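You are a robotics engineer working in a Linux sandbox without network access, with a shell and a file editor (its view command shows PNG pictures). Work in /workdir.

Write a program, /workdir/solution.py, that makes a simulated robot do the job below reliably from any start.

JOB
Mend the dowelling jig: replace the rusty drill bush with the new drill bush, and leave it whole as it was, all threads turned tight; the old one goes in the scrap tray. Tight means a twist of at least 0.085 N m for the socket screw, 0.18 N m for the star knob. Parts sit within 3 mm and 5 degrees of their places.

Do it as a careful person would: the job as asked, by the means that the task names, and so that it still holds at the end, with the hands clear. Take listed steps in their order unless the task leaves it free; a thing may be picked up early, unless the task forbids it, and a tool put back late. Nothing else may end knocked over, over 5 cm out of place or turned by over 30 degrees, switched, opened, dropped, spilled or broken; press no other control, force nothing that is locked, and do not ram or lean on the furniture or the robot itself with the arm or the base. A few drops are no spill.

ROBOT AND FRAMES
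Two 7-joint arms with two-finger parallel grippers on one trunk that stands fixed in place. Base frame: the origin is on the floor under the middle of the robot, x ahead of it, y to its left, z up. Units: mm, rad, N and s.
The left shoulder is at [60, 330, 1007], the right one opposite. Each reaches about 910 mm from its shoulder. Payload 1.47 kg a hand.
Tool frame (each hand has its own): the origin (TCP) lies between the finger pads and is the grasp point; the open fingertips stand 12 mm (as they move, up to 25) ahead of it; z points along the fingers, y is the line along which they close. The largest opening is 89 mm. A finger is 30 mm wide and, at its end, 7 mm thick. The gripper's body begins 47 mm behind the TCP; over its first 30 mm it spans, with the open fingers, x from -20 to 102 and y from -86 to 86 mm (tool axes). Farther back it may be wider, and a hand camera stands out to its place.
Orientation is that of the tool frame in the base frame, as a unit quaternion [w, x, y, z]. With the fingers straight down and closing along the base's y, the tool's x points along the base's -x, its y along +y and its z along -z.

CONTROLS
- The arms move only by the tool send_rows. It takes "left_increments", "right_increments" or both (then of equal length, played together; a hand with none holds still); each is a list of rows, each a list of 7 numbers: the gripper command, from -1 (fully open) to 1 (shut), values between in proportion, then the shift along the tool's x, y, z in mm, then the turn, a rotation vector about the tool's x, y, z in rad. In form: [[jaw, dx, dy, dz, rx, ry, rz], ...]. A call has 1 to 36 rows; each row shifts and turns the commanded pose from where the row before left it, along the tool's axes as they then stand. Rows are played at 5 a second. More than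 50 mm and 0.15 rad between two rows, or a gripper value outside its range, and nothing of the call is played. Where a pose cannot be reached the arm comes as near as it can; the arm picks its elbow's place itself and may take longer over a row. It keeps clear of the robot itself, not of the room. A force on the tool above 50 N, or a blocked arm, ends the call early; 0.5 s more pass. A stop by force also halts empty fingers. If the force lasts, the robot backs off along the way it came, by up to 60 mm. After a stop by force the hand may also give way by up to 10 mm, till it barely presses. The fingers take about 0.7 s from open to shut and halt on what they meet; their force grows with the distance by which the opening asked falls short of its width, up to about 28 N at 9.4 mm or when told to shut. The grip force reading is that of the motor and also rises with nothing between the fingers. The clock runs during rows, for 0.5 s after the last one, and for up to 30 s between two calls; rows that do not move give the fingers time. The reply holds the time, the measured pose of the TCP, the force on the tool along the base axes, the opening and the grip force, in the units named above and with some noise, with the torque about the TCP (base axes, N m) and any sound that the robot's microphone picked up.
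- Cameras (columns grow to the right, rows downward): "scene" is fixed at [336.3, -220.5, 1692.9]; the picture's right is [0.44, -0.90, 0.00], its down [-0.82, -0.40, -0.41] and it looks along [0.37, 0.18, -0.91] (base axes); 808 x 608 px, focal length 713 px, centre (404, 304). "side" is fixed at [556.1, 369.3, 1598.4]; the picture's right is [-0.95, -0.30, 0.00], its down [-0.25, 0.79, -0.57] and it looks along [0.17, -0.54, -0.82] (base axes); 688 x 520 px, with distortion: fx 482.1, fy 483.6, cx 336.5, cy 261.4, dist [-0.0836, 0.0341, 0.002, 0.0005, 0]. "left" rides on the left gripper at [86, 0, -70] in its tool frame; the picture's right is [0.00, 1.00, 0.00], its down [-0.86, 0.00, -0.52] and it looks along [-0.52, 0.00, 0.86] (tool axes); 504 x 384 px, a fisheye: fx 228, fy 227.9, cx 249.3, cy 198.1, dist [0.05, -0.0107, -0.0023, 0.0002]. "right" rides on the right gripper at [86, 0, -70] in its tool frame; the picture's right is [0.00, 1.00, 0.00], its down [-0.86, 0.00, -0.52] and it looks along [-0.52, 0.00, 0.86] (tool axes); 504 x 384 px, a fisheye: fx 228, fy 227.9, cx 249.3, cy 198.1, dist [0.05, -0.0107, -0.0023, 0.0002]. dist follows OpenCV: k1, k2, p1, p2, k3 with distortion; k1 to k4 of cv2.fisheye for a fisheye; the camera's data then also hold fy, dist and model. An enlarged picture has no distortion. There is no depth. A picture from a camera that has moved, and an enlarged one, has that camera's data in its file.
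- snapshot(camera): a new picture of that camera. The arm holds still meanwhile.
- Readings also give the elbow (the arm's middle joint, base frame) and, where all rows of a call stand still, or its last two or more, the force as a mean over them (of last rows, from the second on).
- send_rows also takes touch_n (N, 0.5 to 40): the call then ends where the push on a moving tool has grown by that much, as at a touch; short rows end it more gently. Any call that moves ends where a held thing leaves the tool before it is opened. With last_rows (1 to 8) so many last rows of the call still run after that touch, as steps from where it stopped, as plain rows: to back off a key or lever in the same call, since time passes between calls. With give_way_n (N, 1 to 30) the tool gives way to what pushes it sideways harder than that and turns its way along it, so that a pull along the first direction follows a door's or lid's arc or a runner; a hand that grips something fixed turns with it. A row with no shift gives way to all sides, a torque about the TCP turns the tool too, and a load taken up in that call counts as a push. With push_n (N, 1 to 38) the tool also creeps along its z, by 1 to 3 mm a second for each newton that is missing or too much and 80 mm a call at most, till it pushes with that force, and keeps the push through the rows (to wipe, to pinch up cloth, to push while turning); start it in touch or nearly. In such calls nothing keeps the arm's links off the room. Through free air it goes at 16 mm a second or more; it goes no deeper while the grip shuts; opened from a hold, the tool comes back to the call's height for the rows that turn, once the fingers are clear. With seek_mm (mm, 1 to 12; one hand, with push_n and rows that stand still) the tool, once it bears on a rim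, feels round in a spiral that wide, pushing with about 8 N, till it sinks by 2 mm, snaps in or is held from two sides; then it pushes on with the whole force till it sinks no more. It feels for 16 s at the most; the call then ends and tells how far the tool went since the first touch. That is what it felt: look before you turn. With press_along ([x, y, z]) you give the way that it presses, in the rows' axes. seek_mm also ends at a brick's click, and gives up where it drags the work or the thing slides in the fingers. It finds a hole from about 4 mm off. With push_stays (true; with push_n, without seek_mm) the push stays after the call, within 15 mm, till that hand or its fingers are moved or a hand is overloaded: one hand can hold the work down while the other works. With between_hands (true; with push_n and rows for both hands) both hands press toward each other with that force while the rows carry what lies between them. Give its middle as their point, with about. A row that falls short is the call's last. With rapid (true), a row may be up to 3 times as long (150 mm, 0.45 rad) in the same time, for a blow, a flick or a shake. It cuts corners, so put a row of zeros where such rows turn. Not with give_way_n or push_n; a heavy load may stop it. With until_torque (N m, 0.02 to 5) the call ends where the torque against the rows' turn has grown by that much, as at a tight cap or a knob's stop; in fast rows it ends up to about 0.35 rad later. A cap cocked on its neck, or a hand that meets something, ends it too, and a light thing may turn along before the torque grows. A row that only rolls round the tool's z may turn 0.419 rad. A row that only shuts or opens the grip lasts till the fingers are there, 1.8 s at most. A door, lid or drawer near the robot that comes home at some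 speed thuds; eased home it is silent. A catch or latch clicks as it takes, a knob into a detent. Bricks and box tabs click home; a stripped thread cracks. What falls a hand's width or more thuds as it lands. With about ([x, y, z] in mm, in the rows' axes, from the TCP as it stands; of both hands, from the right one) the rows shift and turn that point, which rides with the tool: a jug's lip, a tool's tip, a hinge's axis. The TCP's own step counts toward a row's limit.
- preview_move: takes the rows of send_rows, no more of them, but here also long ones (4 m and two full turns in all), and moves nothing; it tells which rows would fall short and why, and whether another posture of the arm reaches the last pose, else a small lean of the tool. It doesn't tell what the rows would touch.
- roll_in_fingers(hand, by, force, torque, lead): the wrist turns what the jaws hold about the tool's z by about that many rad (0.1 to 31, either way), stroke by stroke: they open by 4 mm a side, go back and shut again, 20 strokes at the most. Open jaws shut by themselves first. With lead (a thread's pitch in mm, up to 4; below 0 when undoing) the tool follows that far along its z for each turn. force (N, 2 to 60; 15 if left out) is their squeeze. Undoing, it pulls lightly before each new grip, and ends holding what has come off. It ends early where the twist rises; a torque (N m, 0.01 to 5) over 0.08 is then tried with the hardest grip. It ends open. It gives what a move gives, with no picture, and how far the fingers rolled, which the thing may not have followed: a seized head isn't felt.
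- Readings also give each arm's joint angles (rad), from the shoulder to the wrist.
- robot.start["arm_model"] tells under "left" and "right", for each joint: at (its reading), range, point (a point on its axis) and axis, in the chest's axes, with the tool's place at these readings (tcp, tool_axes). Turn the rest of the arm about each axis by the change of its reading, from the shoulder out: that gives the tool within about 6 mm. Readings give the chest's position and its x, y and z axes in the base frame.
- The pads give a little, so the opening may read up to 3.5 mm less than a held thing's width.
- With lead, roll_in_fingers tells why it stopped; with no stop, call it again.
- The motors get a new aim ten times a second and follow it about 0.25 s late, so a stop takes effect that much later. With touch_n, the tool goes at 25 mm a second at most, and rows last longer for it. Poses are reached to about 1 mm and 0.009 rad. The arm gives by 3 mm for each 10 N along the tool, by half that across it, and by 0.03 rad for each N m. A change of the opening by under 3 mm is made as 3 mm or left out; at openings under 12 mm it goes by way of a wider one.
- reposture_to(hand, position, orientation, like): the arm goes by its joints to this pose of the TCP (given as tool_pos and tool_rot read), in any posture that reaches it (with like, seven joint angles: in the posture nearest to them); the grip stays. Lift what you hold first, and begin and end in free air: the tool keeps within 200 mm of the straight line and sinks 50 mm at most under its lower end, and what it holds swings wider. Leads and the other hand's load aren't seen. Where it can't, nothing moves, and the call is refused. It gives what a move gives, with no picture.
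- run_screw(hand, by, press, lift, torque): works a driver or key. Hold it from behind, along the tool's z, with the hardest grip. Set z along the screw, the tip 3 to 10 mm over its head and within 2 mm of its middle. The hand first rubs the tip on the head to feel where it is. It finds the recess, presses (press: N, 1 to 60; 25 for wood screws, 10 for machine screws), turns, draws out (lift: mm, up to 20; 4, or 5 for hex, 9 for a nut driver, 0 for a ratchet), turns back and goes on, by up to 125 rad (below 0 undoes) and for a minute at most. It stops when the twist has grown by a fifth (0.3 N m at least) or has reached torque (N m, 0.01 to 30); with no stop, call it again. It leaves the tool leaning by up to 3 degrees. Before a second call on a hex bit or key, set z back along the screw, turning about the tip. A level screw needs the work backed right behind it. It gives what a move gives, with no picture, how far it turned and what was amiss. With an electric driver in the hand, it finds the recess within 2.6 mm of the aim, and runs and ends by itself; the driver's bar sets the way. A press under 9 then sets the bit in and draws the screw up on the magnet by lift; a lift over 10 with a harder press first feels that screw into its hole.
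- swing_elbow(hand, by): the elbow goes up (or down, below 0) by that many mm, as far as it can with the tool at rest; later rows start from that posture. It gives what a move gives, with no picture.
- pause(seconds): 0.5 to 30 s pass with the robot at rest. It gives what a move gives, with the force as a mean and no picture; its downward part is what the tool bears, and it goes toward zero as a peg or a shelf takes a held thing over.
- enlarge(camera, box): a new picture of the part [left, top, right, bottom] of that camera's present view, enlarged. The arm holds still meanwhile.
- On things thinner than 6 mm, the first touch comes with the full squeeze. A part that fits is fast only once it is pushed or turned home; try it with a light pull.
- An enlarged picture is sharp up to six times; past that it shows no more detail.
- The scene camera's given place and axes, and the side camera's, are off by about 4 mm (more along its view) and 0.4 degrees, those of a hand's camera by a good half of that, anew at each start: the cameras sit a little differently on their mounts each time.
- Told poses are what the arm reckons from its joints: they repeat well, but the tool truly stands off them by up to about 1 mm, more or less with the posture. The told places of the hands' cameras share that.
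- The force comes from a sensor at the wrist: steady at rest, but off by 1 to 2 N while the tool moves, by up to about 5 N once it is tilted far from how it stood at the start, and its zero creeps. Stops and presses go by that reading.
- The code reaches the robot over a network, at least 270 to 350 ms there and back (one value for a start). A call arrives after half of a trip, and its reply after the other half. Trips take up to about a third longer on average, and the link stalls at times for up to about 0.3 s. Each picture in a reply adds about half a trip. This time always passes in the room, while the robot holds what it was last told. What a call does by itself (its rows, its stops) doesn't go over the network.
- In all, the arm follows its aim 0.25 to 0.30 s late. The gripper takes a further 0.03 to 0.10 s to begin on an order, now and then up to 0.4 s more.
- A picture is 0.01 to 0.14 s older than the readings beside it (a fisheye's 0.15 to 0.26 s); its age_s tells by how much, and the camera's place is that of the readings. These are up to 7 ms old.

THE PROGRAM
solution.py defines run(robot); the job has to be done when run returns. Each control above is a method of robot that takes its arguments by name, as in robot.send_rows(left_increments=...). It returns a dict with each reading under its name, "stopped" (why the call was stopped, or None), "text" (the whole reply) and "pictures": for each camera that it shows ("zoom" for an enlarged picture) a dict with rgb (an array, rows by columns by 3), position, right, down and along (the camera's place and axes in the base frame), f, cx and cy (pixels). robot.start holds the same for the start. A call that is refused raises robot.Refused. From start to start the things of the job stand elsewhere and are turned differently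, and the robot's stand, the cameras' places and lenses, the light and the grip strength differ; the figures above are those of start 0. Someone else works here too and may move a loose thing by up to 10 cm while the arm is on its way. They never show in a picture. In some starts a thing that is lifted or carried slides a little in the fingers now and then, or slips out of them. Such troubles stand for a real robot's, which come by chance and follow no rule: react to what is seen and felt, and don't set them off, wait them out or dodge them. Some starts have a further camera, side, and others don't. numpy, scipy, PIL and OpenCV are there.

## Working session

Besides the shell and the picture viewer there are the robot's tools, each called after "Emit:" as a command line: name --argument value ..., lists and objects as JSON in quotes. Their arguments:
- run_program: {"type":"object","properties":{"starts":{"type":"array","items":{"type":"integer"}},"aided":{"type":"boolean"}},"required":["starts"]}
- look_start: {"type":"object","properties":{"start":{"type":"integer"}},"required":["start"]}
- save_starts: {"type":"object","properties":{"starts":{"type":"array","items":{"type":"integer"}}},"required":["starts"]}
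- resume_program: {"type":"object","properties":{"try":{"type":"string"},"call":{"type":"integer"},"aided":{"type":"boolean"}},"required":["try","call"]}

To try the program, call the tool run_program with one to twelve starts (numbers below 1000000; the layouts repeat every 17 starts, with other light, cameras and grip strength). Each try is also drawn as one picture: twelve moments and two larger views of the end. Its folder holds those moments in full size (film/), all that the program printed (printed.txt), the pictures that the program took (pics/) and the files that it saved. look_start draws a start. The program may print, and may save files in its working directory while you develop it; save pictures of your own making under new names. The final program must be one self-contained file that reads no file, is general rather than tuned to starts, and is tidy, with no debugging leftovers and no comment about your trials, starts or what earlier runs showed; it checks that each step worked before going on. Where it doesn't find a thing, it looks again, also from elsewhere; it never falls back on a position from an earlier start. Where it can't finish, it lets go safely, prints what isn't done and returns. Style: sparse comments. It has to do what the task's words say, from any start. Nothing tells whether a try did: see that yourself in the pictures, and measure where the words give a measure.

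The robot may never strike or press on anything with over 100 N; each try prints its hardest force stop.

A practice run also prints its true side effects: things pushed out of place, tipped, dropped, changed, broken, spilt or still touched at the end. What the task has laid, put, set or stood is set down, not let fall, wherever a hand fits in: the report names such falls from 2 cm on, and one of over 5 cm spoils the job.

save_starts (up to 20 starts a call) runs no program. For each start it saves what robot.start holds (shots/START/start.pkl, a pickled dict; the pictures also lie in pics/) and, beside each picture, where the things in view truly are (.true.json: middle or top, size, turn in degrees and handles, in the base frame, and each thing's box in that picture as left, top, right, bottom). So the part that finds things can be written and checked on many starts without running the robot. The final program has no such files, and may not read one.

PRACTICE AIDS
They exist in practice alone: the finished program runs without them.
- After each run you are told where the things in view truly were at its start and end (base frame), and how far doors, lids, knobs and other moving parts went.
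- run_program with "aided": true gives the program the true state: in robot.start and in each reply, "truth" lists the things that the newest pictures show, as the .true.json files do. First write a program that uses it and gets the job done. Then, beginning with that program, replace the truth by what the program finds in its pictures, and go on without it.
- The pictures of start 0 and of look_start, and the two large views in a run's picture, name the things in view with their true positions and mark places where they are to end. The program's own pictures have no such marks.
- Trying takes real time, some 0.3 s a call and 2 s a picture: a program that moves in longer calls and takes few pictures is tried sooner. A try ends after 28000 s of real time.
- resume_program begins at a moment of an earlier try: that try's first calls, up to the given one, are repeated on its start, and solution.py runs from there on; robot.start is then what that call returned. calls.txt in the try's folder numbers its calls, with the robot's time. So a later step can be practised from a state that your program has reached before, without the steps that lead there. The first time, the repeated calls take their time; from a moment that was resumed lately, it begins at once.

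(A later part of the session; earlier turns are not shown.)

```bash
cd /workdir && cat build.sh lg.sh lt.sh res.py ed.py ms.py; ls dev; cat dev/hook.py 2>/dev/null; cat dev/tw2.py; ls runs | tail -12
```

```text
#!/bin/bash
# build.sh [dev [tweakfile]]
cd /workdir
cat src/[a-g]_*.py > solution.py
if [ "$1" = dev ]; then cat dev/hook.py >> solution.py; [ -n "$2" ] && cat "$2" >> solution.py; fi
python3 -m py_compile solution.py && wc -l solution.py
#!/bin/bash
# lg.sh run from to
awk -v a=$2 -v b=${3:-9999} '/^#/{n=substr($1,2)+0} n>=a&&n<=b' runs/$1/log.txt | sed -e 's/<work<run//; s/<work//; s/(right hand): the force on the tool changed.*/TOUCH/; s/(left hand): the force on the tool changed.*/TOUCH/; s/stopped in row/row/; s/_zoom<//; s/true yaw/ty/; s/  */ /g' | cut -c1-${W:-170}
#!/bin/bash
# like lg.sh, with twist lines joined and poses dropped
./lg.sh $1 $2 $3 | sed -e 's/p\[[^]]*\] tilt[0-9.]*//; s/ w[0-9.]* F\[[^]]*\] Tz[-0-9.]*//; s/stopped//; s/the torque against.*/TQ/' | awk '/^ twist/{printf "%s", $0; next} {printf "\n%s", $0}'; echo
# res.py RUN "step words" [tweak]  -> builds a resume solution
import sys,pickle,zlib,base64,os
S=pickle.load(open(f'runs/{sys.argv[1]}/states.pkl','rb')); name=[n for n in S if sys.argv[2] in n][0]
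tw=open(sys.argv[3] if len(sys.argv)>3 else 'dev/tw2.py').read()
open('/tmp/res.py','w').write(f"STATE={base64.b64encode(zlib.compress(S[name]))!r}\nFIRST={name!r}\n"+tw)
os.system('./build.sh dev /tmp/res.py'); print(name,'call',pickle.loads(S[name])['n'])
A,B,C,D,E,F,G=['src/'+x for x in('a_geometry.py','b_vision.py','c_world.py','d_arm.py','e_bench.py','f_hands.py','g_job.py')]
def sub(f,a,b,n=1):
    s=open(f).read(); assert s.count(a)>=1,(f,a); assert n==0 or s.count(a)==1,('many',f,a); open(f,'w').write(s.replace(a,b))
def cut(f,a,b,new):
    s=open(f).read(); i=s.index(a); j=s.index(b,i) if b else len(s); open(f,'w').write(s[:i]+new+s[j:])
import sys,pickle,cv2,numpy as np
# ms.py COLS W run:idx,idx ...
cols=int(sys.argv[1]); w=int(sys.argv[2]); ims=[]
import glob,os
NOM=os.environ.get('NOM')
for a in sys.argv[3:]:
    r,*ix=a.split(':'); d=glob.glob(f'runs/{r}*')[0] if '_' not in r else 'runs/'+r
    S=pickle.load(open(d+'/shots.pkl','rb'))
    I=range(len(S)) if not ix else [int(i) for i in ix[0].split(',')]
    for i in I:
        p=S[i]; im=p['rgb'] if 'rgb' in p else cv2.imdecode(p['png'],1)[...,::-1]
        im=np.ascontiguousarray(im[...,::-1]); s=w/max(im.shape[:2]); im=cv2.resize(im,None,fx=s,fy=s,interpolation=cv2.INTER_AREA if s<1 else cv2.INTER_CUBIC)
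        if not NOM:
            for m in p.get('marks',[])[-1:]:
                for u,v in m: cv2.circle(im,(int(u*s*16),int(v*s*16)),12,(0,255,0),-1,cv2.LINE_AA,4)
        c=np.zeros((w,w,3),np.uint8); c[:im.shape[0],:im.shape[1]]=im[:w,:w]; cv2.putText(c,f"{r}:{i} {p.get('tag','')}",(4,16),0,.5,(0,0,255),1); ims.append(c)
while len(ims)%cols: ims.append(np.zeros_like(ims[0]))
cv2.imwrite('m.png',np.vstack([np.hstack(ims[i:i+cols]) for i in range(0,len(ims),cols)]))
base0.py
base1.py
e1.py
e2.py
e3.py
e4.py
e5.py
e6.py
e7.py
e8.py
hook.py
tw2.py
tw3.py
x_end.py
x_key.py


# ---- development hook
import builtins, pickle, sys, time, traceback
np.set_printoptions(precision=2, suppress=True, linewidth=200)
_LOG = open('log.txt', 'w'); _SH = []; _S = {'n': 0, 'job': None, 'truth': [], 't0': time.process_time()}
def log(*a): builtins.print(*a, file=_LOG, flush=True)
def print(*a):
    log('>>>', *a)
    if not a[0].startswith((' ', 'Not', 'The jig')): _save(a[0])
    if a[0].startswith((' ', 'Not', 'The jig')): builtins.print(f"#{_S['n']}", *a)
def _who(k=2, n=4):
    f = sys._getframe(k); out = []
    while f and len(out) < n:
        if f.f_code.co_name not in ('send', 'follow', 'call', '_call', 'attempt', '<lambda>', 'w', 'enlarge', 'picture', 'zoom', '_settle', '_inspect', '_refine', '_sight', '<genexpr>'): out.append(f.f_code.co_name)
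        f = f.f_back
    return '<'.join(out)
_call0 = Link.call
def _call(self, control, **a):
    _S['n'] += 1
    r = _call0(self, control, **a)
    if 'truth' in r and r.get('pictures'): _S['truth'] = r['truth']
    n = 'left' if 'left_increments' in a or a.get('hand') == 'left' or a.get('camera') == 'left' else 'right'
    if control == 'enlarge':
        log(f"#{_S['n']} enlarge {a['camera']} {a['box']} {_who()}"); return r
    J = _S['job']; arm = getattr(J, n); T = arm.pose
    rows = a.get(n + '_increments', [])
    opt = {k: v for k, v in a.items() if k in ('touch_n', 'push_n', 'until_torque', 'seek_mm')}
    log(f"#{_S['n']} {r['time_s']:.0f}s {n[0]} {_who()} x{len(rows)} {opt or ''} p{T[:3,3].round(1)} tilt{np.degrees(np.arccos(min(1,-T[2,2]))):.1f} r {arm.roll(T):.2f} w{arm.width} F{arm.force.round(1)} Tz{arm.torque[2]} {(r['stopped'] or '')[:95]}")
    f = sys._getframe(1)
    while f and not isinstance(f.f_locals.get('self'), Turner): f = f.f_back
    if f:
        s = f.f_locals['self']
        if hasattr(s, 'idle'): log(f"        twist {s.twist:.3f} load {s.load.round(1)}" + (f" depth {s.depth:.2f} miss {(T[:3,:3].T @ (carry(T, s.about) - s.head))[:2].round(2)}" if isinstance(s, Socket) else ''))
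    for l in r['text'].split('\n'):
        if 'sound' in l or 'hear' in l: log('   !!', l)
    return r
Link.call = _call
_NAMES = {'jig': 'dowelling jig body', 'hex key': 'tee handle hex key', 'new bush': 'drill bush', 'rusty bush': 'rusty drill bush'}
def _true(part, T):
    pts = carry(T, part.shape.skin); L = part.shape.skin; c = carry(T, (L.min(0) + L.max(0)) / 2)
    c_ = [t for t in _S['truth'] if _NAMES.get(part.name, part.name) in t['name']]
    if not c_: return f'c{c.round(1)} yaw {np.degrees(yaw_of(T)):.1f} tilt {np.degrees(tilt_of(T)):.1f}'
    t = min(c_, key=lambda t: norm(np.subtract(t.get('centre', t.get('top')), c)))
    return f"c{c.round(1)} yaw {np.degrees(yaw_of(T)):.1f} tilt {np.degrees(tilt_of(T)):.1f} | err {(c - t.get('centre', t.get('top'))).round(1)} true yaw {t.get('yaw')} tilt {t.get('tilt')}"
_zoom0 = Bench.zoom
def _zoom(self, camera, points, *subjects):
    v = _zoom0(self, camera, points, *subjects); _S['view'] = v
    _SH.append(dict(n=_S['n'], tag=_who(2, 2), png=cv2.imencode('.jpg', v.rgb[..., ::-1], [1, 96])[1], f=v.f, centre=v.centre, pose=v.pose, cover=v.cover.solids, marks=[], truth=_S['truth'], tool=self.right.pose, items=[]))
    return v
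Bench.zoom = _zoom
def _mark(job, part, T, fig=True):
    shape = job.figure(part) if fig else part.shape
    _SH[-1]['marks'].append(_S['view'].samples(shape, T)[1]); _SH[-1]['items'].append((part.name, T, shape.edges, shape.skin, shape.solids))
    return _S['view'].score(shape, T)
_match0 = Bench.match
def _match(self, view, part, T, *a, **k):
    r, F = _match0(self, view, part, T, *a, **k); _mark(self, part, F)
    log(f'     match[{len(_SH)-1}] {part.name} {r:.2f} moved {apart(T, F):.1f}', _true(part, F)); return r, F
Bench.match = _match
_scan0 = Bench.scan
def _scan(self, view, part, *a):
    t = time.process_time(); R = _scan0(self, view, part, *a)
    for r, F in R[:3]: log(f'     scan[{len(_SH)-1}] {part.name} {r:.2f}', _true(part, F), f'{time.process_time()-t:.1f}s')
    if R: _mark(self, part, R[0][1])
    return R
Bench.scan = _scan
_refine0 = Handler.refine
def _refine(self, arm, part, *a):
    T = part.pose; r = _refine0(self, arm, part, *a)
    log(f'     refine[{len(_SH)-1}] {part.name} {r} {_mark(self, part, part.pose, False):.2f} moved {(part.pose-T)[:3,3].round(2)}', _true(part, part.pose)); return r
Handler.refine = _refine
_inspect0 = Handler.inspect
def _inspect(self, arm):
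    part = arm.held; O = part.offset
    try: _inspect0(self, arm)
    finally: log(f'     inspect[{len(_SH)-1}] {part.name} {_mark(self, part, part.pose):.2f} off {part.offset[:3,3].round(2)} moved {(part.offset-O)[:3,3].round(2)} turn {np.degrees(rotvec(part.offset @ inv(O))).round(1)}', _true(part, part.pose), f'tip {_S["view"].score(key_tip_shape(), part.pose):.2f}' if part is self.key else '')
Handler.inspect = _inspect
_plan0 = Handler.plan
def _plan(self, part, *a, **k):
    t = time.process_time(); p = _plan0(self, part, *a, **k)
    if p:
        T = part.pose @ p.grasp; G = p.goal @ p.grasp
        log(f'     plan {part.name} {p.arm.name} w{p.grip.width} at {T[:3,3].round(0)} slope {np.degrees(np.arccos(min(1,-T[2,2]))):.0f} roll {p.arm.roll(T):.2f} -> {G[:3,3].round(0)} slope {np.degrees(np.arccos(min(1,-G[2,2]))):.0f} roll {p.arm.roll(G):.2f} {time.process_time()-t:.1f}s')
    else: log(f'     plan {part.name} NONE {time.process_time()-t:.1f}s')
    return p
Handler.plan = _plan
_sight0 = Job.sight
def _sight(self, arm, part):
    _sight0(self, arm, part); log('     bias', arm.bias, arm.mount[:3, 3], 'mend', arm.name, arm.mend[:3, 3], np.degrees(rotvec(arm.mend)), _true(part, part.pose))
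Job.sight = _sight
_settle0 = Arm.settle
def _settle(self, goal, point=(0, 0, 0), *a, **k):
    _settle0(self, goal, point, *a, **k); log('     settled', (carry(goal, point) - carry(self.pose, point)).round(2), 'steady' if self.steady[0] is self.link.readings else '')
Arm.settle = _settle
_STATES = {}
def _save(name):
    J = _S['job']; ix = lambda p: None if p is None else p.name if isinstance(p, Arm) else J.parts.index(p)
    st = J.link.robot.start
    start = {k: v for k, v in st.items() if k not in ('truth', 'text')}
    start['pictures'] = {c: dict(p, rgb=p['rgb'].shape) for c, p in st['pictures'].items()}
    _STATES[name] = pickle.dumps(dict(n=_S['n'], start=start, readings={k: v for k, v in J.link.readings.items() if k not in ('truth', 'text', 'pictures')},
        parts=[(p.name, ix(p.parent), p.offset, p.lost, p.seat and (ix(p.seat[0]), p.seat[1])) for p in J.parts],
        cams=[(a.sighted, a.sightings, a.mount, a.bias) for a in (J.right, J.left)], arms=[(a.sag, a.mend, a.jaw, ix(a.held), a.held and a.held.grips.index(a.held_grip), a.held_width) for a in (J.right, J.left)],
        fixed=J.fixed, old=ix(J.old), home=J.home, turned={ix(p): v for p, v in J.turned.items()},
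        sets={k: [ix(p) for p in getattr(J, k)] for k in ('free', 'seized')}))
def _load(robot):
    import base64, zlib
    s = pickle.loads(zlib.decompress(base64.b64decode(STATE)))
    for p in s['start']['pictures'].values(): p['rgb'] = np.zeros(p['rgb'], np.uint8)
    class Proxy:
        start = s['start']
        def __getattr__(self, k): return getattr(robot, k)
    J = Job(Proxy()); J.link.readings = s['readings']; _S['n'] = s['n']
    at = lambda i: None if i is None else getattr(J, i) if isinstance(i, str) else J.parts[i]
    for p, (p.name, parent, p.offset, p.lost, seat) in zip(J.parts, s['parts']): p.parent, p.seat = at(parent), seat and [at(seat[0]), seat[1]]
    for a, (a.sag, a.mend, a.jaw, held, grip, a.held_width) in zip((J.right, J.left), s['arms']): a.held = at(held); a.held_grip = a.held and a.held.grips[grip]
    for a, (a.sighted, a.sightings, a.mount, a.bias) in zip((J.right, J.left), s['cams']): pass
    J.fixed, J.old, J.home, J.turned = s['fixed'], at(s['old']), s['home'], {at(i): v for i, v in s['turned'].items()}
    for k, v in s['sets'].items(): setattr(J, k, {at(i) for i in v})
    steps = J.steps(); names = [n for n, _ in steps]; J.steps = lambda: steps[names.index(FIRST):]
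    return J
def run(robot):
    J = _S['job'] = _load(robot) if 'STATE' in globals() else Job(robot)
    try:
        if 'TWEAK' in globals(): TWEAK(J)
        J.work()
    except Exception:
        log(traceback.format_exc()); builtins.print(traceback.format_exc()[-600:])
    finally:
        log('sag', J.right.sag, 'cpu', time.process_time() - _S['t0'])
        pickle.dump(_SH, open('shots.pkl', 'wb')); pickle.dump(_STATES, open('states.pkl', 'wb'))
def TWEAK(J):
    a = J.attempt
    J.attempt = lambda step, tries, *m: a(step, min(tries, 3), *m)
022_start9
023_start0
023_start3
023_start9
024_start1
024_start10
024_start13
024_start15
024_start2
024_start5
024_start6
024_start8
```

```bash
cd /workdir && grep -n ">>>" runs/024_start5/log.txt | head -40; W=220 ./lt.sh 024_start5 140 215
```

```text
1:>>> look over the bench
9:>>> measure the jig
26:>>> measure the left of the board
37:>>> find the new bush
65:>>> feel the height of the jig
86:>>> fetch the new bush
102:>>> take the knob off
183:>>> take the stop bar off
200:>>> undo the screws
372:>>> take the keeper plate off
390:>>>   the right arm did not get there (stopped in row 12 (right hand): the force on the tool changed by as much as was asked; the commanded pose now lies on the row's line, as far along as the tool got)
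394:>>>   the right arm did not get there (stopped in row 1 (right hand): the force on the tool changed by as much as was asked; the commanded pose now lies on the row's line, as far along as the tool got)
398:>>>   the right arm did not get there (stopped in row 1 (right hand): the force on the tool changed by as much as was asked; the commanded pose now lies on the row's line, as far along as the tool got)
402:>>>   the right arm did not get there (stopped in row 1 (right hand): the force on the tool changed by as much as was asked; the commanded pose now lies on the row's line, as far along as the tool got)
484:>>>   the keeper plate was not found
563:>>>   the keeper plate was not found
564:>>> Not done: take the keeper plate off, tell the rusty bush, scrap the rusty bush, fit the new bush, fit the keeper plate, run the screws down, level the plate, turn the first screw home, turn the second screw home, tighten the first screw, tighten the second screw, put the key back, fit the stop bar, fit and tighten the knob, slide the jig back, take the hands away.

#140 435s r is_free<undo<free_screws x1  r -2.80  twist 0.011 load [-2.6 1.7 0.9]
#141 436s r release<free_screws x1  r -2.79 
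#142 437s r move<withdraw<free_screws x2  r -2.79 
 plan socket screw right w10 at [ 692. -248. 819.] slope 0 roll -1.41 -> [ 692. -248. 819.] slope 0 roll -1.41 0.1s
#143 442s r travel<go<approach<thread x16  r -1.41 
#144 enlarge right [156, 0, 377, 220] measure<see<approach
 match[25] jig 0.95 moved 0.1 c[ 704.2 -185.2 782.5] yaw -91.7 tilt 0.0 | err [0.2 0.8 0.5] ty -92.0 tilt 0
#145 enlarge right [225, 159, 276, 209] refine<approach<thread
 refine[26] socket screw True 0.95 moved [ 0.07 -0.26 0. ] c[ 692.5 -242.1 786. ] yaw -91.7 tilt 0.0 | err [-0.5 -0.1 0. ] ty -91.0 tilt 0
#146 445s r move<approach<thread<undo x3  r -1.41 
#147 446s r settle<approach<thread<undo x1  r -1.41 
 settled [ 0.44 -0.2 -0.2 ] 
#148 448s r feel<approach<thread<undo x3 {'touch_n': 4.0}  r -1.41 
#149 450s r regrip<undo<free_screws x10  r 0.61  twist -0.008 load [-0.4 -0.2 0.3]
#150 452s r regrip<undo<free_screws x1  r 0.60  twist -0.001 load [ 0.2 0.1 -0. ]
#151 453s r shut<regrip<undo<free_screws x1  r 0.60  twist 0.015 load [ 0.6 0.4 -0. ]
#152 456s r roll<stroke<undo<free_screws x12  r -2.81  twist 0.024 load [ 0.3 -1.1 2.4]
#153 460s r regrip<undo<free_screws x15  r 0.60  twist 0.009 load [ 0.1 0.2 -0.1]
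#154 462s r regrip<undo<free_screws x1  r 0.61  twist -0.001 load [ 0.2 0. -0.2]
#155 463s r shut<regrip<undo<free_screws x1  r 0.60  twist -0.006 load [-0.3 -0.5 0. ]
#156 466s r roll<stroke<undo<free_screws x12  r -2.82  twist -0.020 load [-2.5 0.3 0.1]
#157 470s r regrip<undo<free_screws x15  r 0.61  twist 0.002 load [-0.2 -0.2 0.2]
#158 472s r regrip<undo<free_screws x1  r 0.61  twist -0.012 load [0.5 0.2 0.2]
#159 473s r shut<regrip<undo<free_screws x1  r 0.61  twist -0.001 load [ 0.5 -0.1 0.4]
#160 476s r roll<stroke<undo<free_screws x12  r -2.82  twist 0.018 load [ 1.5 -0.8 2.2]
#161 481s r regrip<undo<free_screws x15  r 0.61  twist 0.009 load [0.2 0. 0.1]
#162 482s r regrip<undo<free_screws x1  r 0.61  twist -0.011 load [ 0.1 0.1 -0. ]
#163 483s r shut<regrip<undo<free_screws x1  r 0.60  twist -0.010 load [-0.4 0.2 -0.1]
#164 487s r roll<stroke<undo<free_screws x12  r -2.81  twist 0.004 load [-2.2 -0.6 1.7]
#165 491s r regrip<undo<free_screws x15  r 0.61  twist -0.012 load [0.1 0.2 0.1]
#166 492s r regrip<undo<free_screws x1  r 0.60  twist 0.000 load [-0.3 0.2 -0.3]
#167 493s r shut<regrip<undo<free_screws x1  r 0.60  twist -0.004 load [-0.8 -0.6 -0.3]
#168 497s r roll<stroke<undo<free_screws x12  r -2.81  twist 0.015 load [-1.8 -2.1 -0.6]
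#169 501s r regrip<undo<free_screws x15  r 0.60  twist 0.002 load [-0.2 -0.2 -0.1]
#170 502s r regrip<undo<free_screws x1  r 0.61  twist -0.002 load [ 0.3 0.2 -0. ]
#171 504s r shut<regrip<undo<free_screws x1  r 0.60  twist -0.002 load [ 0.4 0.2 -0.2]
#172 507s r roll<stroke<undo<free_screws x12  r -2.81  twist 0.008 load [ 0.9 -0.5 1.9]
#173 511s r regrip<undo<free_screws x15  r 0.60  twist 0.010 load [ 0.5 -0.2 -0.3]
#174 512s r regrip<undo<free_screws x1  r 0.59  twist -0.013 load [-0.3 0.6 -0.3]
#175 514s r shut<regrip<undo<free_screws x1  r 0.59  twist -0.013 load [-0.1 0.5 0.1]
#176 517s r roll<stroke<undo<free_screws x12  r -2.81  twist -0.016 load [-4.2 -0.1 2.2]
#177 522s r regrip<undo<free_screws x15  r 0.59  twist -0.000 load [-0.2 0.2 -0.1]
#178 523s r shut<regrip<undo<free_screws x1  r 0.59  twist -0.017 load [-0.4 -0.3 -0.1]
#179 526s r roll<stroke<undo<free_screws x12  r -2.81  twist -0.007 load [-1.3 -2.4 0.3]
#180 530s r regrip<undo<free_screws x15  r 0.61  twist -0.001 load [0.1 0.1 0. ]
#181 532s r regrip<undo<free_screws x1  r 0.61  twist -0.002 load [-0.1 0.3 -0.1]
#182 533s r shut<regrip<undo<free_screws x1  r 0.61  twist -0.001 load [-0.2 0.2 -0.1]
#183 536s r roll<stroke<undo<free_screws x12  r -2.82  twist -0.014 load [-3.1 0. 0.1]
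#184 538s r is_free<undo<free_screws x4  r -2.81  twist 0.007 load [-1.1 -0.3 -4. ]
#185 539s r is_free<undo<free_screws x1  r -2.81  twist -0.004 load [-0.6 -0.5 -0.1]
#186 543s r regrip<undo<free_screws x15  r 0.60  twist -0.009 load [-0.2 -0.1 0.1]
#187 545s r regrip<undo<free_screws x1  r 0.60  twist 0.010 load [ 0. -0.1 -0.4]
#188 546s r shut<regrip<undo<free_screws x1  r 0.60  twist 0.019 load [ 0.3 0.1 -0.3]
#189 549s r roll<stroke<undo<free_screws x12  r -2.81  twist 0.008 load [ 0.3 -2. 1. ]
#190 551s r is_free<undo<free_screws x4  r -2.81  twist -0.003 load [ 0.2 -0.5 -0.3]
#191 552s r is_free<undo<free_screws x1  r -2.80  twist 0.001 load [-0.1 0.1 -0.6]
#192 554s r release<free_screws x1  r -2.80 
#193 555s r move<withdraw<free_screws x2  r -2.80 
>>> take the keeper plate off
 plan keeper plate right w52 at [ 704. -185. 807.] slope 0 roll -1.32 -> [ 746. -329. 773.] slope 0 roll -0.23 0.1s
#194 560s r travel<go<approach<take x15  r -1.33 
#195 enlarge right [155, 77, 345, 268] measure<see<approach
 match[27] jig 0.84 moved 0.5 c[ 704. -184.7 782.5] yaw -92.2 tilt 0.0 | err [-0. 1.3 0.5] ty -92.0 tilt 0
#196 enlarge right [164, 87, 339, 263] refine<approach<take
 refine[28] keeper plate True 0.95 moved [-0.2 -0.18 0. ] c[ 704.7 -184.9 792.5] yaw -92.3 tilt 5.7 | err [-0.3 0.1 0.5] ty -92.0 tilt 6
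#197 563s r move<approach<take<lift_off x2  r -1.32 
 settled [ 0.37 -0.07 -0.65] 
#198 565s r feel<approach<take<lift_off x7 {'touch_n': 4.0}  r -1.32 
#199 567s r shut<take<lift_off x1  r -1.32 
#200 569s r move<lift_off x1  r -1.31 
#201 571s r draw_out<lift_off x10 {'touch_n': 6}  r -1.31 row 4 TOUCH
#202 572s r draw_out<lift_off x1  r -1.31 
#203 574s r draw_out<lift_off x9 {'touch_n': 6}  r -1.31 row 6 TOUCH
#204 575s r draw_out<lift_off x1  r -1.31 
#205 578s r draw_out<lift_off x5 {'touch_n': 6}  r -1.31 
#206 586s r travel<go<put<lift_off x15 {'touch_n': 8}  r -0.40 row 12 TOUCH
>>> the right arm did not get there (row 12 TOUCH
#207 enlarge right [133, 97, 374, 338] inspect<recover<make_safe
 inspect[29] keeper plate 0.80 off [ 0.08 -0.36 23.49] moved [ 0.01 -0.37 -0.34] turn [ 1.1 0.1 -0. ] c[ 739. -304. 798.] yaw -154.7 tilt 1.1 | err [ 0. -0. 1.] ty -155.0 tilt 1 
#208 589s r travel<go<put<set_aside x4 {'touch_n': 8}  r -0.40 row 1 TOUCH
>>> the right arm did not get there (row 1 TOUCH
#209 enlarge right [132, 97, 374, 339] inspect<recover<make_safe
 inspect[30] keeper plate 0.77 off [ 0.08 -0.32 23.54] moved [0. 0.04 0.05] turn [-0.1 0. -0. ] c[ 740.7 -305.4 797.3] yaw -155.1 tilt 0.8 | err [-0.3 0.6 0.3] ty -155.0 tilt 1 
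#210 592s r travel<go<put<set_aside x3 {'touch_n': 8}  r -0.40 row 1 TOUCH
>>> the right arm did not get there (row 1 TOUCH
#211 enlarge right [132, 97, 374, 339] inspect<recover<make_safe
 inspect[31] keeper plate 0.80 off [ 0.08 -0.33 23.52] moved [ 0. -0.01 -0.02] turn [-0.3 0. 0. ] c[ 741.5 -307.3 795.7] yaw -155.0 tilt 1.0 | err [-0.5 -0.3 0.7] ty -155.0 tilt 1 
#212 596s r travel<go<put<set_aside x3 {'touch_n': 8}  r -0.41 row 1 TOUCH
>>> the right arm did not get there (row 1 TOUCH
#213 597s r feel<unload<make_safe x18 {'touch_n': 4.0}  r -0.41 row 3 TOUCH
#214 599s r release<let_go<unload<make_safe x1  r -0.41 
#215 600s r move<withdraw<let_go<unload x3  r -0.40 
```

```bash
cd /workdir && W=220 ./lg.sh 024_start8 578 620; echo ------; W=220 ./lg.sh 024_start1 200 222
```

```text
#578 enlarge right [211, 82, 282, 154] refine<check_seated<fit_knob
 refine[80] star knob True 0.86 moved [ 0.24 -0.01 0. ] c[645.3 -44.2 820. ] yaw 69.5 tilt 0.0 | err [ 0.3 -0.2 -0. ] ty -51.0 tilt 0
>>> slide the jig back
 plan jig right w56 at [650. 1. 790.] slope 0 roll -0.56 -> [660. 35. 790.] slope 0 roll -0.45 0.0s
#579 1374s r travel<go<approach<take x4 p[650.8 0.7 868.8] tilt0.3 r -0.56 w71.9 F[ 0. -0.3 0.1] Tz0.01 
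#580 enlarge right [167, 128, 335, 296] measure<see<approach
 match[81] jig 0.89 moved 0.5 c[630.4 -36.4 782.5] yaw -118.6 tilt 0.0 | err [ 0.4 -0.4 0.5] ty -119.0 tilt 0
#581 1376s r move<approach<take<drag x1 p[650.5 0.9 860.5] tilt0.4 r -0.56 w71.9 F[ 0.1 0. -0.1] Tz0.01 
 settled [ 0.07 -0.43 -0.5 ] 
#582 1380s r feel<approach<take<drag x18 {'touch_n': 4.0} p[650.5 0.6 789.6] tilt0.2 r -0.56 w71.9 F[ 0.2 0. -0.2] Tz0.01 
#583 1382s r shut<take<drag<return_jig x1 p[650.4 0.9 790.1] tilt0.4 r -0.56 w56.0 F[-0. -0. 0.] Tz-0.06 
#584 1384s r drag<return_jig x11 {'touch_n': 13} p[652. 4.5 790.1] tilt0.0 r -0.54 w56.0 F[ 2.6 3. -0.1] Tz0.07 row 3 TOUCH
#585 1385s r release<let_go<drag<return_jig x1 p[650.8 2.2 790.3] tilt0.0 r -0.54 w71.6 F[ 0.4 0.4 -0.4] Tz0.01 
#586 1387s r move<withdraw<let_go<drag x6 p[651.1 2.2 868.1] tilt0.1 r -0.54 w71.6 F[ 0.2 -0.3 -0.3] Tz0.01 
#587 enlarge right [167, 126, 337, 296] measure<see<drag
 match[82] jig 0.87 moved 0.1 c[631.4 -32.5 782.5] yaw -119.6 tilt 0.0 | err [ 0.4 -0.5 0.5] ty -120.0 tilt 0
#588 1394s r travel<park<leave<drag x23 p[ 579.8 -539.8 978. ] tilt0.1 r -0.00 w71.6 F[ 0.1 -0.2 0. ] Tz0.01 
#589 enlarge scene [94, 0, 771, 608] locate_board<follow_board<drag
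>>> the jig does not slide freely
 plan jig right w56 at [652. 4. 790.] slope 0 roll -0.54 -> [663. 45. 790.] slope 0 roll -0.41 0.0s
#590 1404s r travel<go<approach<take x21 p[654.4 4. 870.7] tilt0.1 r -0.54 w71.9 F[ 0.1 -0.2 0.4] Tz0.02 
#591 enlarge right [166, 129, 333, 295] measure<see<approach
 match[84] jig 0.85 moved 0.2 c[631.3 -32.7 782.5] yaw -119.7 tilt 0.0 | err [ 0.3 -0.7 0.5] ty -120.0 tilt 0
#592 1406s r move<approach<take<drag x1 p[651.9 3.7 860.4] tilt0.1 r -0.54 w71.6 F[-0.1 -0.5 -0.2] Tz0.02 
 settled [ 0.2 0.08 -0.4 ] 
#593 1410s r feel<approach<take<drag x18 {'touch_n': 4.0} p[651.9 4. 789.6] tilt0.4 r -0.54 w71.6 F[ 0.2 -0.3 -0.1] Tz0.02 
#594 1412s r shut<take<drag<return_jig x1 p[652. 4. 789.8] tilt0.4 r -0.54 w56.0 F[ 0.1 -0.3 0.3] Tz-0.05 
#595 1415s r drag<return_jig x12 {'touch_n': 13} p[662.7 40.4 789.3] tilt0.6 r -0.43 w56.0 F[ 0.8 3.5 -0.2] Tz0.03 row 10 TOUCH
#596 1416s r release<let_go<drag<return_jig x1 p[662.9 37.3 789.4] tilt0.8 r -0.43 w71.9 F[ 0.2 0.8 -0.4] Tz0.01 
#597 1418s r move<withdraw<let_go<drag x6 p[663. 38.5 867.2] tilt0.8 r -0.43 w71.9 F[ 0. -0.1 -0.1] Tz0.02 
#598 enlarge right [164, 126, 335, 296] measure<see<drag
 match[85] jig 0.84 moved 0.4 c[639.4 4.8 782.5] yaw -123.6 tilt 0.0 | err [ 0.4 -0.2 0.5] ty -124.0 tilt 0
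#599 1426s r travel<park<leave<drag x25 p[ 577.4 -540.2 977.9] tilt0.2 r 0.00 w71.9 F[-0.1 -0.2 0.1] Tz0.02 
#600 enlarge scene [94, 0, 771, 608] locate_board<follow_board<drag
>>> the jig does not slide freely
 plan jig right w56 at [616. -30. 790.] slope 0 roll -0.49 -> [620. 10. 790.] slope 0 roll -0.35 0.0s
#601 1436s r travel<go<approach<take x20 p[616.2 -29.9 869.6] tilt0.3 r -0.50 w71.9 F[-0.3 0. 0. ] Tz0.02 
#602 enlarge right [151, 17, 369, 235] measure<see<approach
 match[87] jig 0.91 moved 0.3 c[639.4 4.5 782.5] yaw -123.7 tilt 0.0 | err [ 0.4 -0.5 0.5] ty -124.0 tilt 0
#603 1438s r move<approach<take<drag x1 p[615.9 -30.4 860. ] tilt0.3 r -0.48 w71.9 F[ 0.1 -0.1 0.1] Tz0.02 
 settled [ 0.2 -0.08 0. ] 
#604 1442s r feel<approach<take<drag x18 {'touch_n': 4.0} p[616.3 -30.2 789.2] tilt0.3 r -0.49 w71.6 F[ 0.2 -0.1 0.3] Tz0.0 
#605 1444s r shut<take<drag<return_jig x1 p[616.1 -30. 789.4] tilt0.3 r -0.49 w56.0 F[-0.1 -0.2 0.4] Tz-0.04 
#606 1446s r drag<return_jig x12 {'touch_n': 13} p[617.3 -24.5 789.6] tilt0.3 r -0.46 w56.0 F[2.9 2.7 0. ] Tz0.05 row 4 TOUCH
#607 1447s r release<let_go<drag<return_jig x1 p[616.4 -26.6 790.5] tilt0.3 r -0.46 w71.6 F[ 0.6 0.5 -0.3] Tz0.0 
#608 1449s r move<withdraw<let_go<drag x6 p[616.4 -26.9 868.4] tilt0.3 r -0.46 w71.6 F[ 0.2 -0.3 0.2] Tz0.0 
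#609 enlarge right [147, 12, 368, 233] measure<see<drag
 match[88] jig 0.91 moved 0.6 c[640.6 9.3 782.5] yaw -124.7 tilt 0.0 | err [-0.4 0.3 0.5] ty -125.0 tilt 0
#610 1456s r travel<park<leave<drag x22 p[ 581.6 -540.4 977.6] tilt0.5 r -0.01 w71.6 F[-0.1 -0.1 0.1] Tz0.0 
#611 enlarge scene [94, 0, 771, 608] locate_board<follow_board<drag
>>> the jig does not slide freely
>>> Not done: slide the jig back, take the hands away.
sag 0.20000000000004547 cpu 151.699688018
------
#200 565s r regrip<undo<free_screws x1 p[ 589.5 -215.9 819.5] tilt0.5 r 0.90 w14.5 F[ 0.1 -0.3 0.1] Tz0.0 
 twist -0.001 load [ 0.4 -0.1 -0.1]
#201 567s r shut<regrip<undo<free_screws x1 p[ 589.5 -215.9 819.3] tilt0.5 r 0.90 w9.7 F[-0.1 -0.1 0. ] Tz0.0 
 twist -0.000 load [ 0.1 0.1 -0.2]
#202 570s r roll<stroke<undo<free_screws x13 p[ 600.3 -220.7 819.2] tilt0.2 r -2.82 w9.7 F[-4.1 0.2 0.9] Tz0.0 
 twist -0.001 load [-3.8 0.4 0.7]
#203 572s r is_free<undo<free_screws x4 p[ 601.9 -220.9 822.3] tilt0.5 r -2.81 w9.7 F[-1.2 -0.2 -0.1] Tz0.0 
 twist 0.000 load [-1. 0.1 -0.3]
#204 573s r is_free<undo<free_screws x1 p[ 601.4 -220.8 819.6] tilt0.4 r -2.81 w9.7 F[-0.1 -0.8 -1.2] Tz0.01 
 twist 0.007 load [ 0.2 -0.6 -1.4]
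#205 574s r release<free_screws x1 p[ 601.4 -220.7 819.9] tilt0.4 r -2.81 w14.5 F[-0.2 -0.3 -0.2] Tz0.0 
#206 576s r move<withdraw<free_screws x2 p[ 600.7 -220.8 841.2] tilt0.3 r -2.81 w14.5 F[-0.3 -0.1 0.3] Tz0.0 
>>> take the keeper plate off
 plan keeper plate right w52 at [ 619. -167. 807.] slope 0 roll -1.03 -> [ 718. -161. 773.] slope 0 roll -1.06 0.1s
#207 580s r travel<go<approach<take x18 p[ 619.5 -166.4 868.9] tilt0.0 r -1.03 w64.4 F[-0.2 -0.2 0.3] Tz0.01 
#208 enlarge right [151, 74, 344, 268] measure<see<approach
 match[25] jig 0.83 moved 0.8 c[ 619.2 -168.1 782.5] yaw -106.0 tilt 0.0 | err [ 0.2 -1.1 0.5] ty -106.0 tilt 0
#209 enlarge right [160, 85, 338, 262] refine<approach<take
 refine[26] keeper plate True 0.95 moved [-0.54 0.22 0. ] c[ 619.5 -168.2 792.5] yaw -106.1 tilt 5.7 | err [ 0.5 -1.2 0.5] ty -106.0 tilt 6
#210 583s r move<approach<take<lift_off x2 p[ 623.4 -170.2 833.7] tilt5.8 r -1.03 w64.4 F[ 0. -0.3 0.2] Tz0.0 
 settled [ 0.01 0.92 -0.95] 
#211 586s r feel<approach<take<lift_off x7 {'touch_n': 4.0} p[ 621.2 -168.9 805.9] tilt5.8 r -1.03 w64.4 F[-0.3 -0.1 0. ] Tz0.01 
#212 587s r shut<take<lift_off x1 p[ 621. -168.7 806.1] tilt5.8 r -1.03 w52.0 F[-0.2 -0.1 0.2] Tz0.0 
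#213 588s r move<lift_off x1 p[ 618.6 -167.7 806.5] tilt0.0 r -1.01 w52.0 F[-0.3 -0.3 0.2] Tz0.01 
#214 590s r draw_out<lift_off x10 {'touch_n': 6} p[ 619.5 -167.9 823.9] tilt0.2 r -1.01 w41.6 F[-0.2 -0.3 -0.1] Tz0.0 row 5 (right hand): the held thing left the tool; the commanded pose is now the meas
>>> the keeper plate left the fingers
#215 592s r release<recover<make_safe x1 p[ 619.5 -168.2 823.9] tilt0.5 r -1.01 w47.1 F[ 0.4 -0.5 -0.2] Tz0.01 
#216 593s r move<recover<make_safe x5 p[ 619.5 -168.2 863.6] tilt0.5 r -1.01 w47.1 F[-0.1 -0.2 -0.3] Tz0.0 
#217 598s r travel<park<leave<search x17 p[ 581.4 -540.1 980.8] tilt0.1 r 0.00 w47.1 F[ 0.1 -0.3 -0.2] Tz0.0 
#218 enlarge scene [25, 0, 748, 608] locate_board<follow_board<search
#219 enlarge scene [243, 277, 473, 507] search<find<find
 scan[28] keeper plate 0.85 c[ 603.8 -166.6 802.5] yaw -106.4 tilt 0.0 | err [-1.2 -2.6 10.5] ty -106.0 tilt 6 13.6s
 scan[28] keeper plate 0.36 c[579.7 -70.6 758.5] yaw 90.0 tilt 0.0 | err [-25.3 93.4 -33.5] ty -106.0 tilt 6 13.6s
 scan[28] keeper plate 0.30 c[ 577.9 -111.9 749.5] yaw -87.1 tilt 0.0 | err [-27.1 52.1 -42.5] ty -106.0 tilt 6 13.6s
#220 620s r travel<go<confirm<search x15 p[ 604.3 -166.5 899.1] tilt0.3 r 0.00 w88.8 F[ 0.3 -0.3 -0.2] Tz0.0 
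#221 enlarge right [145, 62, 349, 267] confirm<search<find
 match[29] keeper plate 0.52 moved 5.2 c[ 608.8 -165.2 802.5] yaw -107.1 tilt 0.0 | err [ 3.8 -1.2 10.5] ty -106.0 tilt 6
#222 623s r travel<go<search<find x4 p[ 621.6 -168.4 978.7] tilt0.3 r -0.00 w88.8 F[-0.1 0.1 -0.1] Tz0.0 
```

```bash
cd /workdir && W=200 ./lg.sh 024_start5 128 141 | grep -v twist; W=200 ./lg.sh 024_start5 183 216 | grep -v twist; for s in 2 6 8 10 13 15; do echo == $s; grep -E "draw_out" runs/024_start$s/log.txt | sed -e 's/<work<run//; s/<work//; s/(right hand): the force on the tool changed.*/TOUCH/' | cut -c1-150; done
```

```text
#128 407s r regrip<undo<free_screws x1 p[ 701.5 -131.9 819.3] tilt0.2 r 0.77 w14.4 F[-0.4 0.3 0.2] Tz-0.01 
#129 408s r shut<regrip<undo<free_screws x1 p[ 701.5 -131.4 819.3] tilt0.2 r 0.77 w9.7 F[-0.4 0.3 0.3] Tz-0.01 
#130 411s r roll<stroke<undo<free_screws x12 p[ 689.2 -128.2 820. ] tilt0.4 r -2.80 w9.7 F[-3. 2.2 0.6] Tz0.01 
#131 416s r regrip<undo<free_screws x15 p[ 701.2 -132.2 819.6] tilt0.3 r 0.77 w14.8 F[-0.5 0.1 0.2] Tz-0.01 
#132 417s r regrip<undo<free_screws x1 p[ 701. -130.3 819.5] tilt0.3 r 0.78 w14.8 F[-0.4 0.7 0.3] Tz0.01 
#133 418s r shut<regrip<undo<free_screws x1 p[ 701.1 -131. 819.7] tilt0.3 r 0.78 w10.1 F[-0.5 0.3 0.2] Tz0.0 
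#134 421s r roll<stroke<undo<free_screws x12 p[ 689.7 -127.9 820.3] tilt0.2 r -2.80 w10.1 F[-5.2 0.6 1.8] Tz0.0 
#135 426s r regrip<undo<free_screws x15 p[ 701.5 -131.4 818.3] tilt0.1 r 0.77 w15.5 F[-0.6 0.5 -0. ] Tz0.0 
#136 427s r regrip<undo<free_screws x1 p[ 701.6 -131.5 819.5] tilt0.1 r 0.77 w15.5 F[-0.7 0.4 -0.1] Tz0.01 
#137 428s r shut<regrip<undo<free_screws x1 p[ 701.6 -131.3 819.4] tilt0.1 r 0.77 w9.7 F[-0.6 0.6 -0.1] Tz0.01 
#138 432s r roll<stroke<undo<free_screws x12 p[ 689.7 -128.1 819.8] tilt0.1 r -2.80 w9.7 F[-4.6 1.8 2.6] Tz0.02 
#139 434s r is_free<undo<free_screws x4 p[ 689.8 -128.1 819.8] tilt0.2 r -2.80 w9.7 F[-1.5 2.9 -1.9] Tz0.02 
#140 435s r is_free<undo<free_screws x1 p[ 689.8 -128.1 819.8] tilt0.2 r -2.80 w9.7 F[-3.2 2.2 0.9] Tz0.02 
#141 436s r release<free_screws x1 p[ 690.8 -129. 819.8] tilt0.2 r -2.79 w14.8 F[-0.8 0.7 0.4] Tz-0.01 
#183 536s r roll<stroke<undo<free_screws x12 p[ 699.1 -243.3 820.2] tilt0.3 r -2.82 w9.7 F[-3.5 0.2 0.3] Tz0.0 
#184 538s r is_free<undo<free_screws x4 p[ 699.7 -243.6 820.4] tilt0.1 r -2.81 w9.7 F[-1.4 -0.1 -3.8] Tz0.02 
#185 539s r is_free<undo<free_screws x1 p[ 700. -243.6 820.4] tilt0.2 r -2.81 w9.7 F[-1. -0.3 0.1] Tz0.01 
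#186 543s r regrip<undo<free_screws x15 p[ 687.5 -238.8 818.2] tilt0.2 r 0.60 w14.8 F[-0.5 0.1 0.2] Tz0.0 
#187 545s r regrip<undo<free_screws x1 p[ 686.7 -239.1 819.5] tilt0.2 r 0.60 w14.8 F[-0.5 0. -0.1] Tz0.01 
#188 546s r shut<regrip<undo<free_screws x1 p[ 686.7 -239. 819.5] tilt0.2 r 0.60 w9.7 F[-0.2 0.1 -0. ] Tz0.02 
#189 549s r roll<stroke<undo<free_screws x12 p[ 700. -243.3 820.1] tilt0.3 r -2.81 w9.7 F[-0.2 -1.9 1.3] Tz0.02 
#190 551s r is_free<undo<free_screws x4 p[ 699.3 -242.8 822.4] tilt0.3 r -2.81 w9.7 F[-0.3 -0.4 -0.1] Tz0.0 
#191 552s r is_free<undo<free_screws x1 p[ 699.5 -243.2 820.6] tilt0.3 r -2.80 w9.7 F[-0.6 0.2 -0.4] Tz0.0 
#192 554s r release<free_screws x1 p[ 699.6 -243.1 819.4] tilt0.3 r -2.80 w14.8 F[-0.7 0.4 -0.1] Tz0.01 
#193 555s r move<withdraw<free_screws x2 p[ 699. -242.6 841.9] tilt0.3 r -2.80 w14.8 F[-0.4 0.4 0.5] Tz0.0 
>>> take the keeper plate off
 plan keeper plate right w52 at [ 704. -185. 807.] slope 0 roll -1.32 -> [ 746. -329. 773.] slope 0 roll -0.23 0.1s
#194 560s r travel<go<approach<take x15 p[ 704.8 -186.5 869. ] tilt0.3 r -1.33 w63.7 F[-0.8 0.3 0. ] Tz0.0 
#195 enlarge right [155, 77, 345, 268] measure<see<approach
 match[27] jig 0.84 moved 0.5 c[ 704. -184.7 782.5] yaw -92.2 tilt 0.0 | err [-0. 1.3 0.5] ty -92.0 tilt 0
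#196 enlarge right [164, 87, 339, 263] refine<approach<take
 refine[28] keeper plate True 0.95 moved [-0.2 -0.18 0. ] c[ 704.7 -184.9 792.5] yaw -92.3 tilt 5.7 | err [-0.3 0.1 0.5] ty -92.0 tilt 6
#197 563s r move<approach<take<lift_off x2 p[ 708.4 -185. 833.4] tilt5.6 r -1.32 w63.7 F[-0.4 0.5 0.8] Tz0.01 
 settled [ 0.37 -0.07 -0.65] 
#198 565s r feel<approach<take<lift_off x7 {'touch_n': 4.0} p[ 706.2 -185.2 806.9] tilt5.8 r -1.32 w63.7 F[-0.5 0.6 0.5] Tz0.02 
#199 567s r shut<take<lift_off x1 p[ 706.3 -185.1 806.7] tilt5.8 r -1.32 w51.8 F[-0.3 0.8 0.3] Tz0.02 
#200 569s r move<lift_off x1 p[ 704.9 -184.9 807.4] tilt0.4 r -1.31 w51.8 F[-1.9 0. 0.2] Tz0.0 
#201 571s r draw_out<lift_off x10 {'touch_n': 6} p[ 704.5 -184.7 810.9] tilt0.1 r -1.31 w51.8 F[-1. 0.4 -2.4] Tz0.0 row 4 TOUCH
#202 572s r draw_out<lift_off x1 p[ 704.4 -185. 811.1] tilt0.4 r -1.31 w51.8 F[-0.5 0.3 -1.8] Tz0.0 
#203 574s r draw_out<lift_off x9 {'touch_n': 6} p[ 704.8 -184.4 825.6] tilt0.3 r -1.31 w51.8 F[ 0.1 1.7 -5.8] Tz0.04 row 6 TOUCH
#204 575s r draw_out<lift_off x1 p[ 704.7 -184.1 824.9] tilt0.1 r -1.31 w51.8 F[-0.2 1.7 -5.4] Tz0.03 
#205 578s r draw_out<lift_off x5 {'touch_n': 6} p[ 704. -184.8 844.1] tilt0.2 r -1.31 w51.8 F[-0.5 0.6 -8.9] Tz0.01 
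#206 586s r travel<go<put<lift_off x15 {'touch_n': 8} p[ 738.9 -305. 811.6] tilt0.2 r -0.40 w51.8 F[-0.1 -0.5 -5.8] Tz-0.01 row 12 TOUCH
>>> the right arm did not get there (row 12 TOUCH
#207 enlarge right [133, 97, 374, 338] inspect<recover<make_safe
 inspect[29] keeper plate 0.80 off [ 0.08 -0.36 23.49] moved [ 0.01 -0.37 -0.34] turn [ 1.1 0.1 -0. ] c[ 739. -304. 798.] yaw -154.7 tilt 1.1 | err [ 0. -0. 1.] ty -155.0 tilt 1 
#208 589s r travel<go<put<set_aside x4 {'touch_n': 8} p[ 740.5 -305.4 812.1] tilt0.3 r -0.40 w51.8 F[ 0.4 0.5 -4.9] Tz0.03 row 1 TOUCH
>>> the right arm did not get there (row 1 TOUCH
#209 enlarge right [132, 97, 374, 339] inspect<recover<make_safe
 inspect[30] keeper plate 0.77 off [ 0.08 -0.32 23.54] moved [0. 0.04 0.05] turn [-0.1 0. -0. ] c[ 740.7 -305.4 797.3] yaw -155.1 tilt 0.8 | err [-0.3 0.6 0.3] ty -155.0 tilt 1 
#210 592s r travel<go<put<set_aside x3 {'touch_n': 8} p[ 741.8 -307.8 809.6] tilt0.4 r -0.40 w51.8 F[-0.7 0.2 -2.1] Tz0.01 row 1 TOUCH
>>> the right arm did not get there (row 1 TOUCH
#211 enlarge right [132, 97, 374, 339] inspect<recover<make_safe
 inspect[31] keeper plate 0.80 off [ 0.08 -0.33 23.52] moved [ 0. -0.01 -0.02] turn [-0.3 0. 0. ] c[ 741.5 -307.3 795.7] yaw -155.0 tilt 1.0 | err [-0.5 -0.3 0.7] ty -155.0 tilt 1 
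#212 596s r travel<go<put<set_aside x3 {'touch_n': 8} p[ 741.7 -307.8 808.2] tilt0.3 r -0.41 w51.8 F[-1.5 1. -1.9] Tz0.02 row 1 TOUCH
>>> the right arm did not get there (row 1 TOUCH
#213 597s r feel<unload<make_safe x18 {'touch_n': 4.0} p[ 741.5 -307.6 808.5] tilt0.2 r -0.41 w51.8 F[ 0.5 0.7 -2.5] Tz0.04 row 3 TOUCH
#214 599s r release<let_go<unload<make_safe x1 p[ 741.6 -308.1 809.3] tilt0.3 r -0.41 w63.7 F[-0.8 0.5 -0.2] Tz0.01 
#215 600s r move<withdraw<let_go<unload x3 p[ 740.9 -308.3 845.6] tilt0.3 r -0.40 w63.7 F[-0.4 0.1 0. ] Tz0.0 
#216 604s r travel<park<leave<search x14 p[ 580.7 -539.5 980.5] tilt0.1 r -0.00 w63.7 F[-0.3 0.7 -0.3] Tz0.0 
== 2
#104 354s r draw_out<lift_off x7 {'touch_n': 6} p[ 714.5 -192.1  853.3] tilt0.4 r 0.91 w17.9 F[0.5 0.1 0.5] Tz-0.02 
#209 604s r draw_out<lift_off x10 {'touch_n': 6} p[ 703.3 -205.3  845.3] tilt0.1 r 0.91 w52.1 F[ 0.1  1.1 -1.9] Tz-0.03 
#223 638s r draw_out<scrap x7 {'touch_n': 6} p[ 695.8 -214.9  842.1] tilt10.0 r 2.15 w13.2 F[ 0.2  0.4 -0.4] Tz-0.03 
#416 1076s r draw_out<take_key<socket<tighten x12 {'touch_n': 6} p[ 633.7 -448.   906.5] tilt1.3 r 1.37 w19.9 F[ 0.3  0.4 -0.4] Tz-0.03 
== 6
#96 316s r draw_out<lift_off x7 {'touch_n': 6} p[ 647.6 -175.7  852.8] tilt0.4 r -0.76 w18.0 F[ 0.2  0.1 -0.2] Tz-0.01 
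#193 570s r draw_out<lift_off x10 {'touch_n': 6} p[ 631.7 -167.4  845. ] tilt0.3 r -0.72 w52.0 F[ 0.1  0.2 -2.2] Tz0.0 
#207 607s r draw_out<scrap x7 {'touch_n': 6} p[ 621.1 -160.2  842.3] tilt9.9 r -2.08 w13.6 F[-0.3 -0.6 -0.6] Tz-0.02 
#409 1079s r draw_out<take_key<socket<tighten x12 {'touch_n': 6} p[ 632.4 -447.9  906.2] tilt1.8 r 1.37 w20.0 F[ 0.  -0.1 -0.6] Tz-0.01 
== 8
#102 336s r draw_out<lift_off x7 {'touch_n': 6} p[643.2 -43.7 852.8] tilt0.1 r -0.63 w18.0 F[ 0.1  0.  -0.5] Tz0.02 
#204 588s r draw_out<lift_off x10 {'touch_n': 6} p[627.4 -35.5 844.5] tilt0.2 r -0.60 w51.9 F[-0.2 -0.3 -2.3] Tz0.03 
#218 619s r draw_out<scrap x7 {'touch_n': 6} p[616.3 -32.4 835. ] tilt10.3 r -0.07 w13.6 F[-0.1 -0.4 -0.7] Tz0.02 
#415 1053s r draw_out<take_key<socket<tighten x12 {'touch_n': 6} p[ 637.  -347.8  905.6] tilt0.6 r 1.51 w20.0 F[ 0.1 -0.3 -1.1] Tz0.02 
== 10
#103 320s r draw_out<lift_off x7 {'touch_n': 6} p[ 676.8 -222.8  853.7] tilt0.3 r 0.75 w18.0 F[-0.6  0.2 -0.2] Tz0.01 
#205 569s r draw_out<lift_off x10 {'touch_n': 6} p[ 667.6 -236.7  844.4] tilt0.3 r 0.73 w51.9 F[ 0.   0.8 -2. ] Tz0.0 
#220 601s r draw_out<scrap x7 {'touch_n': 6} p[ 658.  -244.7  835.6] tilt10.2 r 0.21 w13.5 F[-0.3  0.2 -0.3] Tz0.01 
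#422 1041s r draw_out<take_key<socket<tighten x12 {'touch_n': 6} p[ 633.8 -398.1  906.6] tilt1.6 r 1.46 w20.1 F[-0.2  0.  -0.9] Tz0.0 
== 13
#99 325s r draw_out<lift_off x7 {'touch_n': 6} p[696.3 -97.3 853.3] tilt0.3 r -1.15 w18.2 F[ 0.2 -0.3 -0.7] Tz0.01 
#208 579s r draw_out<lift_off x10 {'touch_n': 6} p[678.4 -96.1 844.9] tilt0.3 r -1.15 w52.1 F[-0.2 -0.6 -3. ] Tz0.03 
#228 641s r draw_out<scrap x7 {'touch_n': 6} p[667.  -98.3 835.7] tilt9.9 r -0.67 w13.5 F[-0.1 -0.2 -1.4] Tz0.02 
#433 1144s r draw_out<take_key<socket<tighten x12 {'touch_n': 6} p[ 632.3 -297.6  904.1] tilt2.6 r -1.48 w19.5 F[-0.2  0.1 -0.9] Tz0.03 
== 15
#94 310s r draw_out<lift_off x7 {'touch_n': 6} p[ 650.4 -125.4  853. ] tilt0.1 r 1.49 w17.9 F[ 0.2  0.1 -0.7] Tz0.0 
#210 585s r draw_out<lift_off x10 {'touch_n': 6} p[ 634.7 -130.7  843.9] tilt0.3 r 1.51 w52.0 F[ 0.3 -0.1 -2.1] Tz-0.01 
#224 620s r draw_out<scrap x7 {'touch_n': 6} p[ 622.8 -136.3  841.4] tilt10.0 r 0.01 w14.1 F[-0.1 -0.1 -0.5] Tz-0.02 
#423 1083s r draw_out<take_key<socket<tighten x12 {'touch_n': 6} p[ 634.8 -348.6  906.3] tilt1.2 r 1.54 w20.0 F[ 0.7  0.3 -0.4] Tz0.0 
```

```bash
cd /workdir && cat runs/024_start5/printed.txt | tail -5; ls runs/024_start5 runs/024_start5/film; for s in 1 2 5 6 8 10 13 15; do echo == $s; grep -n '!!' runs/024_start$s/log.txt | head; done
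```

```text
#210   the right arm did not get there (stopped in row 1 (right hand): the force on the tool changed by as much as was asked; the commanded pose now lies on the row's line, as far along as the tool got)
#212   the right arm did not get there (stopped in row 1 (right hand): the force on the tool changed by as much as was asked; the commanded pose now lies on the row's line, as far along as the tool got)
#246   the keeper plate was not found
#277   the keeper plate was not found
#277 Not done: take the keeper plate off, tell the rusty bush, scrap the rusty bush, fit the new bush, fit the keeper plate, run the screws down, level the plate, turn the first screw home, turn the second screw home, tighten the first screw, tighten the second screw, put the key back, fit the stop bar, fit and tighten the knob, slide the jig back, take the hands away.
runs/024_start5:
calls.txt
film
film.png
log.txt
pics
printed.txt
shots.pkl
solution.py
states.pkl

runs/024_start5/film:
00_0s.png
01_45s.png
02_88s.png
03_149s.png
04_188s.png
05_262s.png
06_332s.png
07_461s.png
08_574s.png
09_743s.png
10_1065s.png
11_1170s.png
== 1
== 2
== 5
== 6
== 8
== 10
== 13
== 15
```

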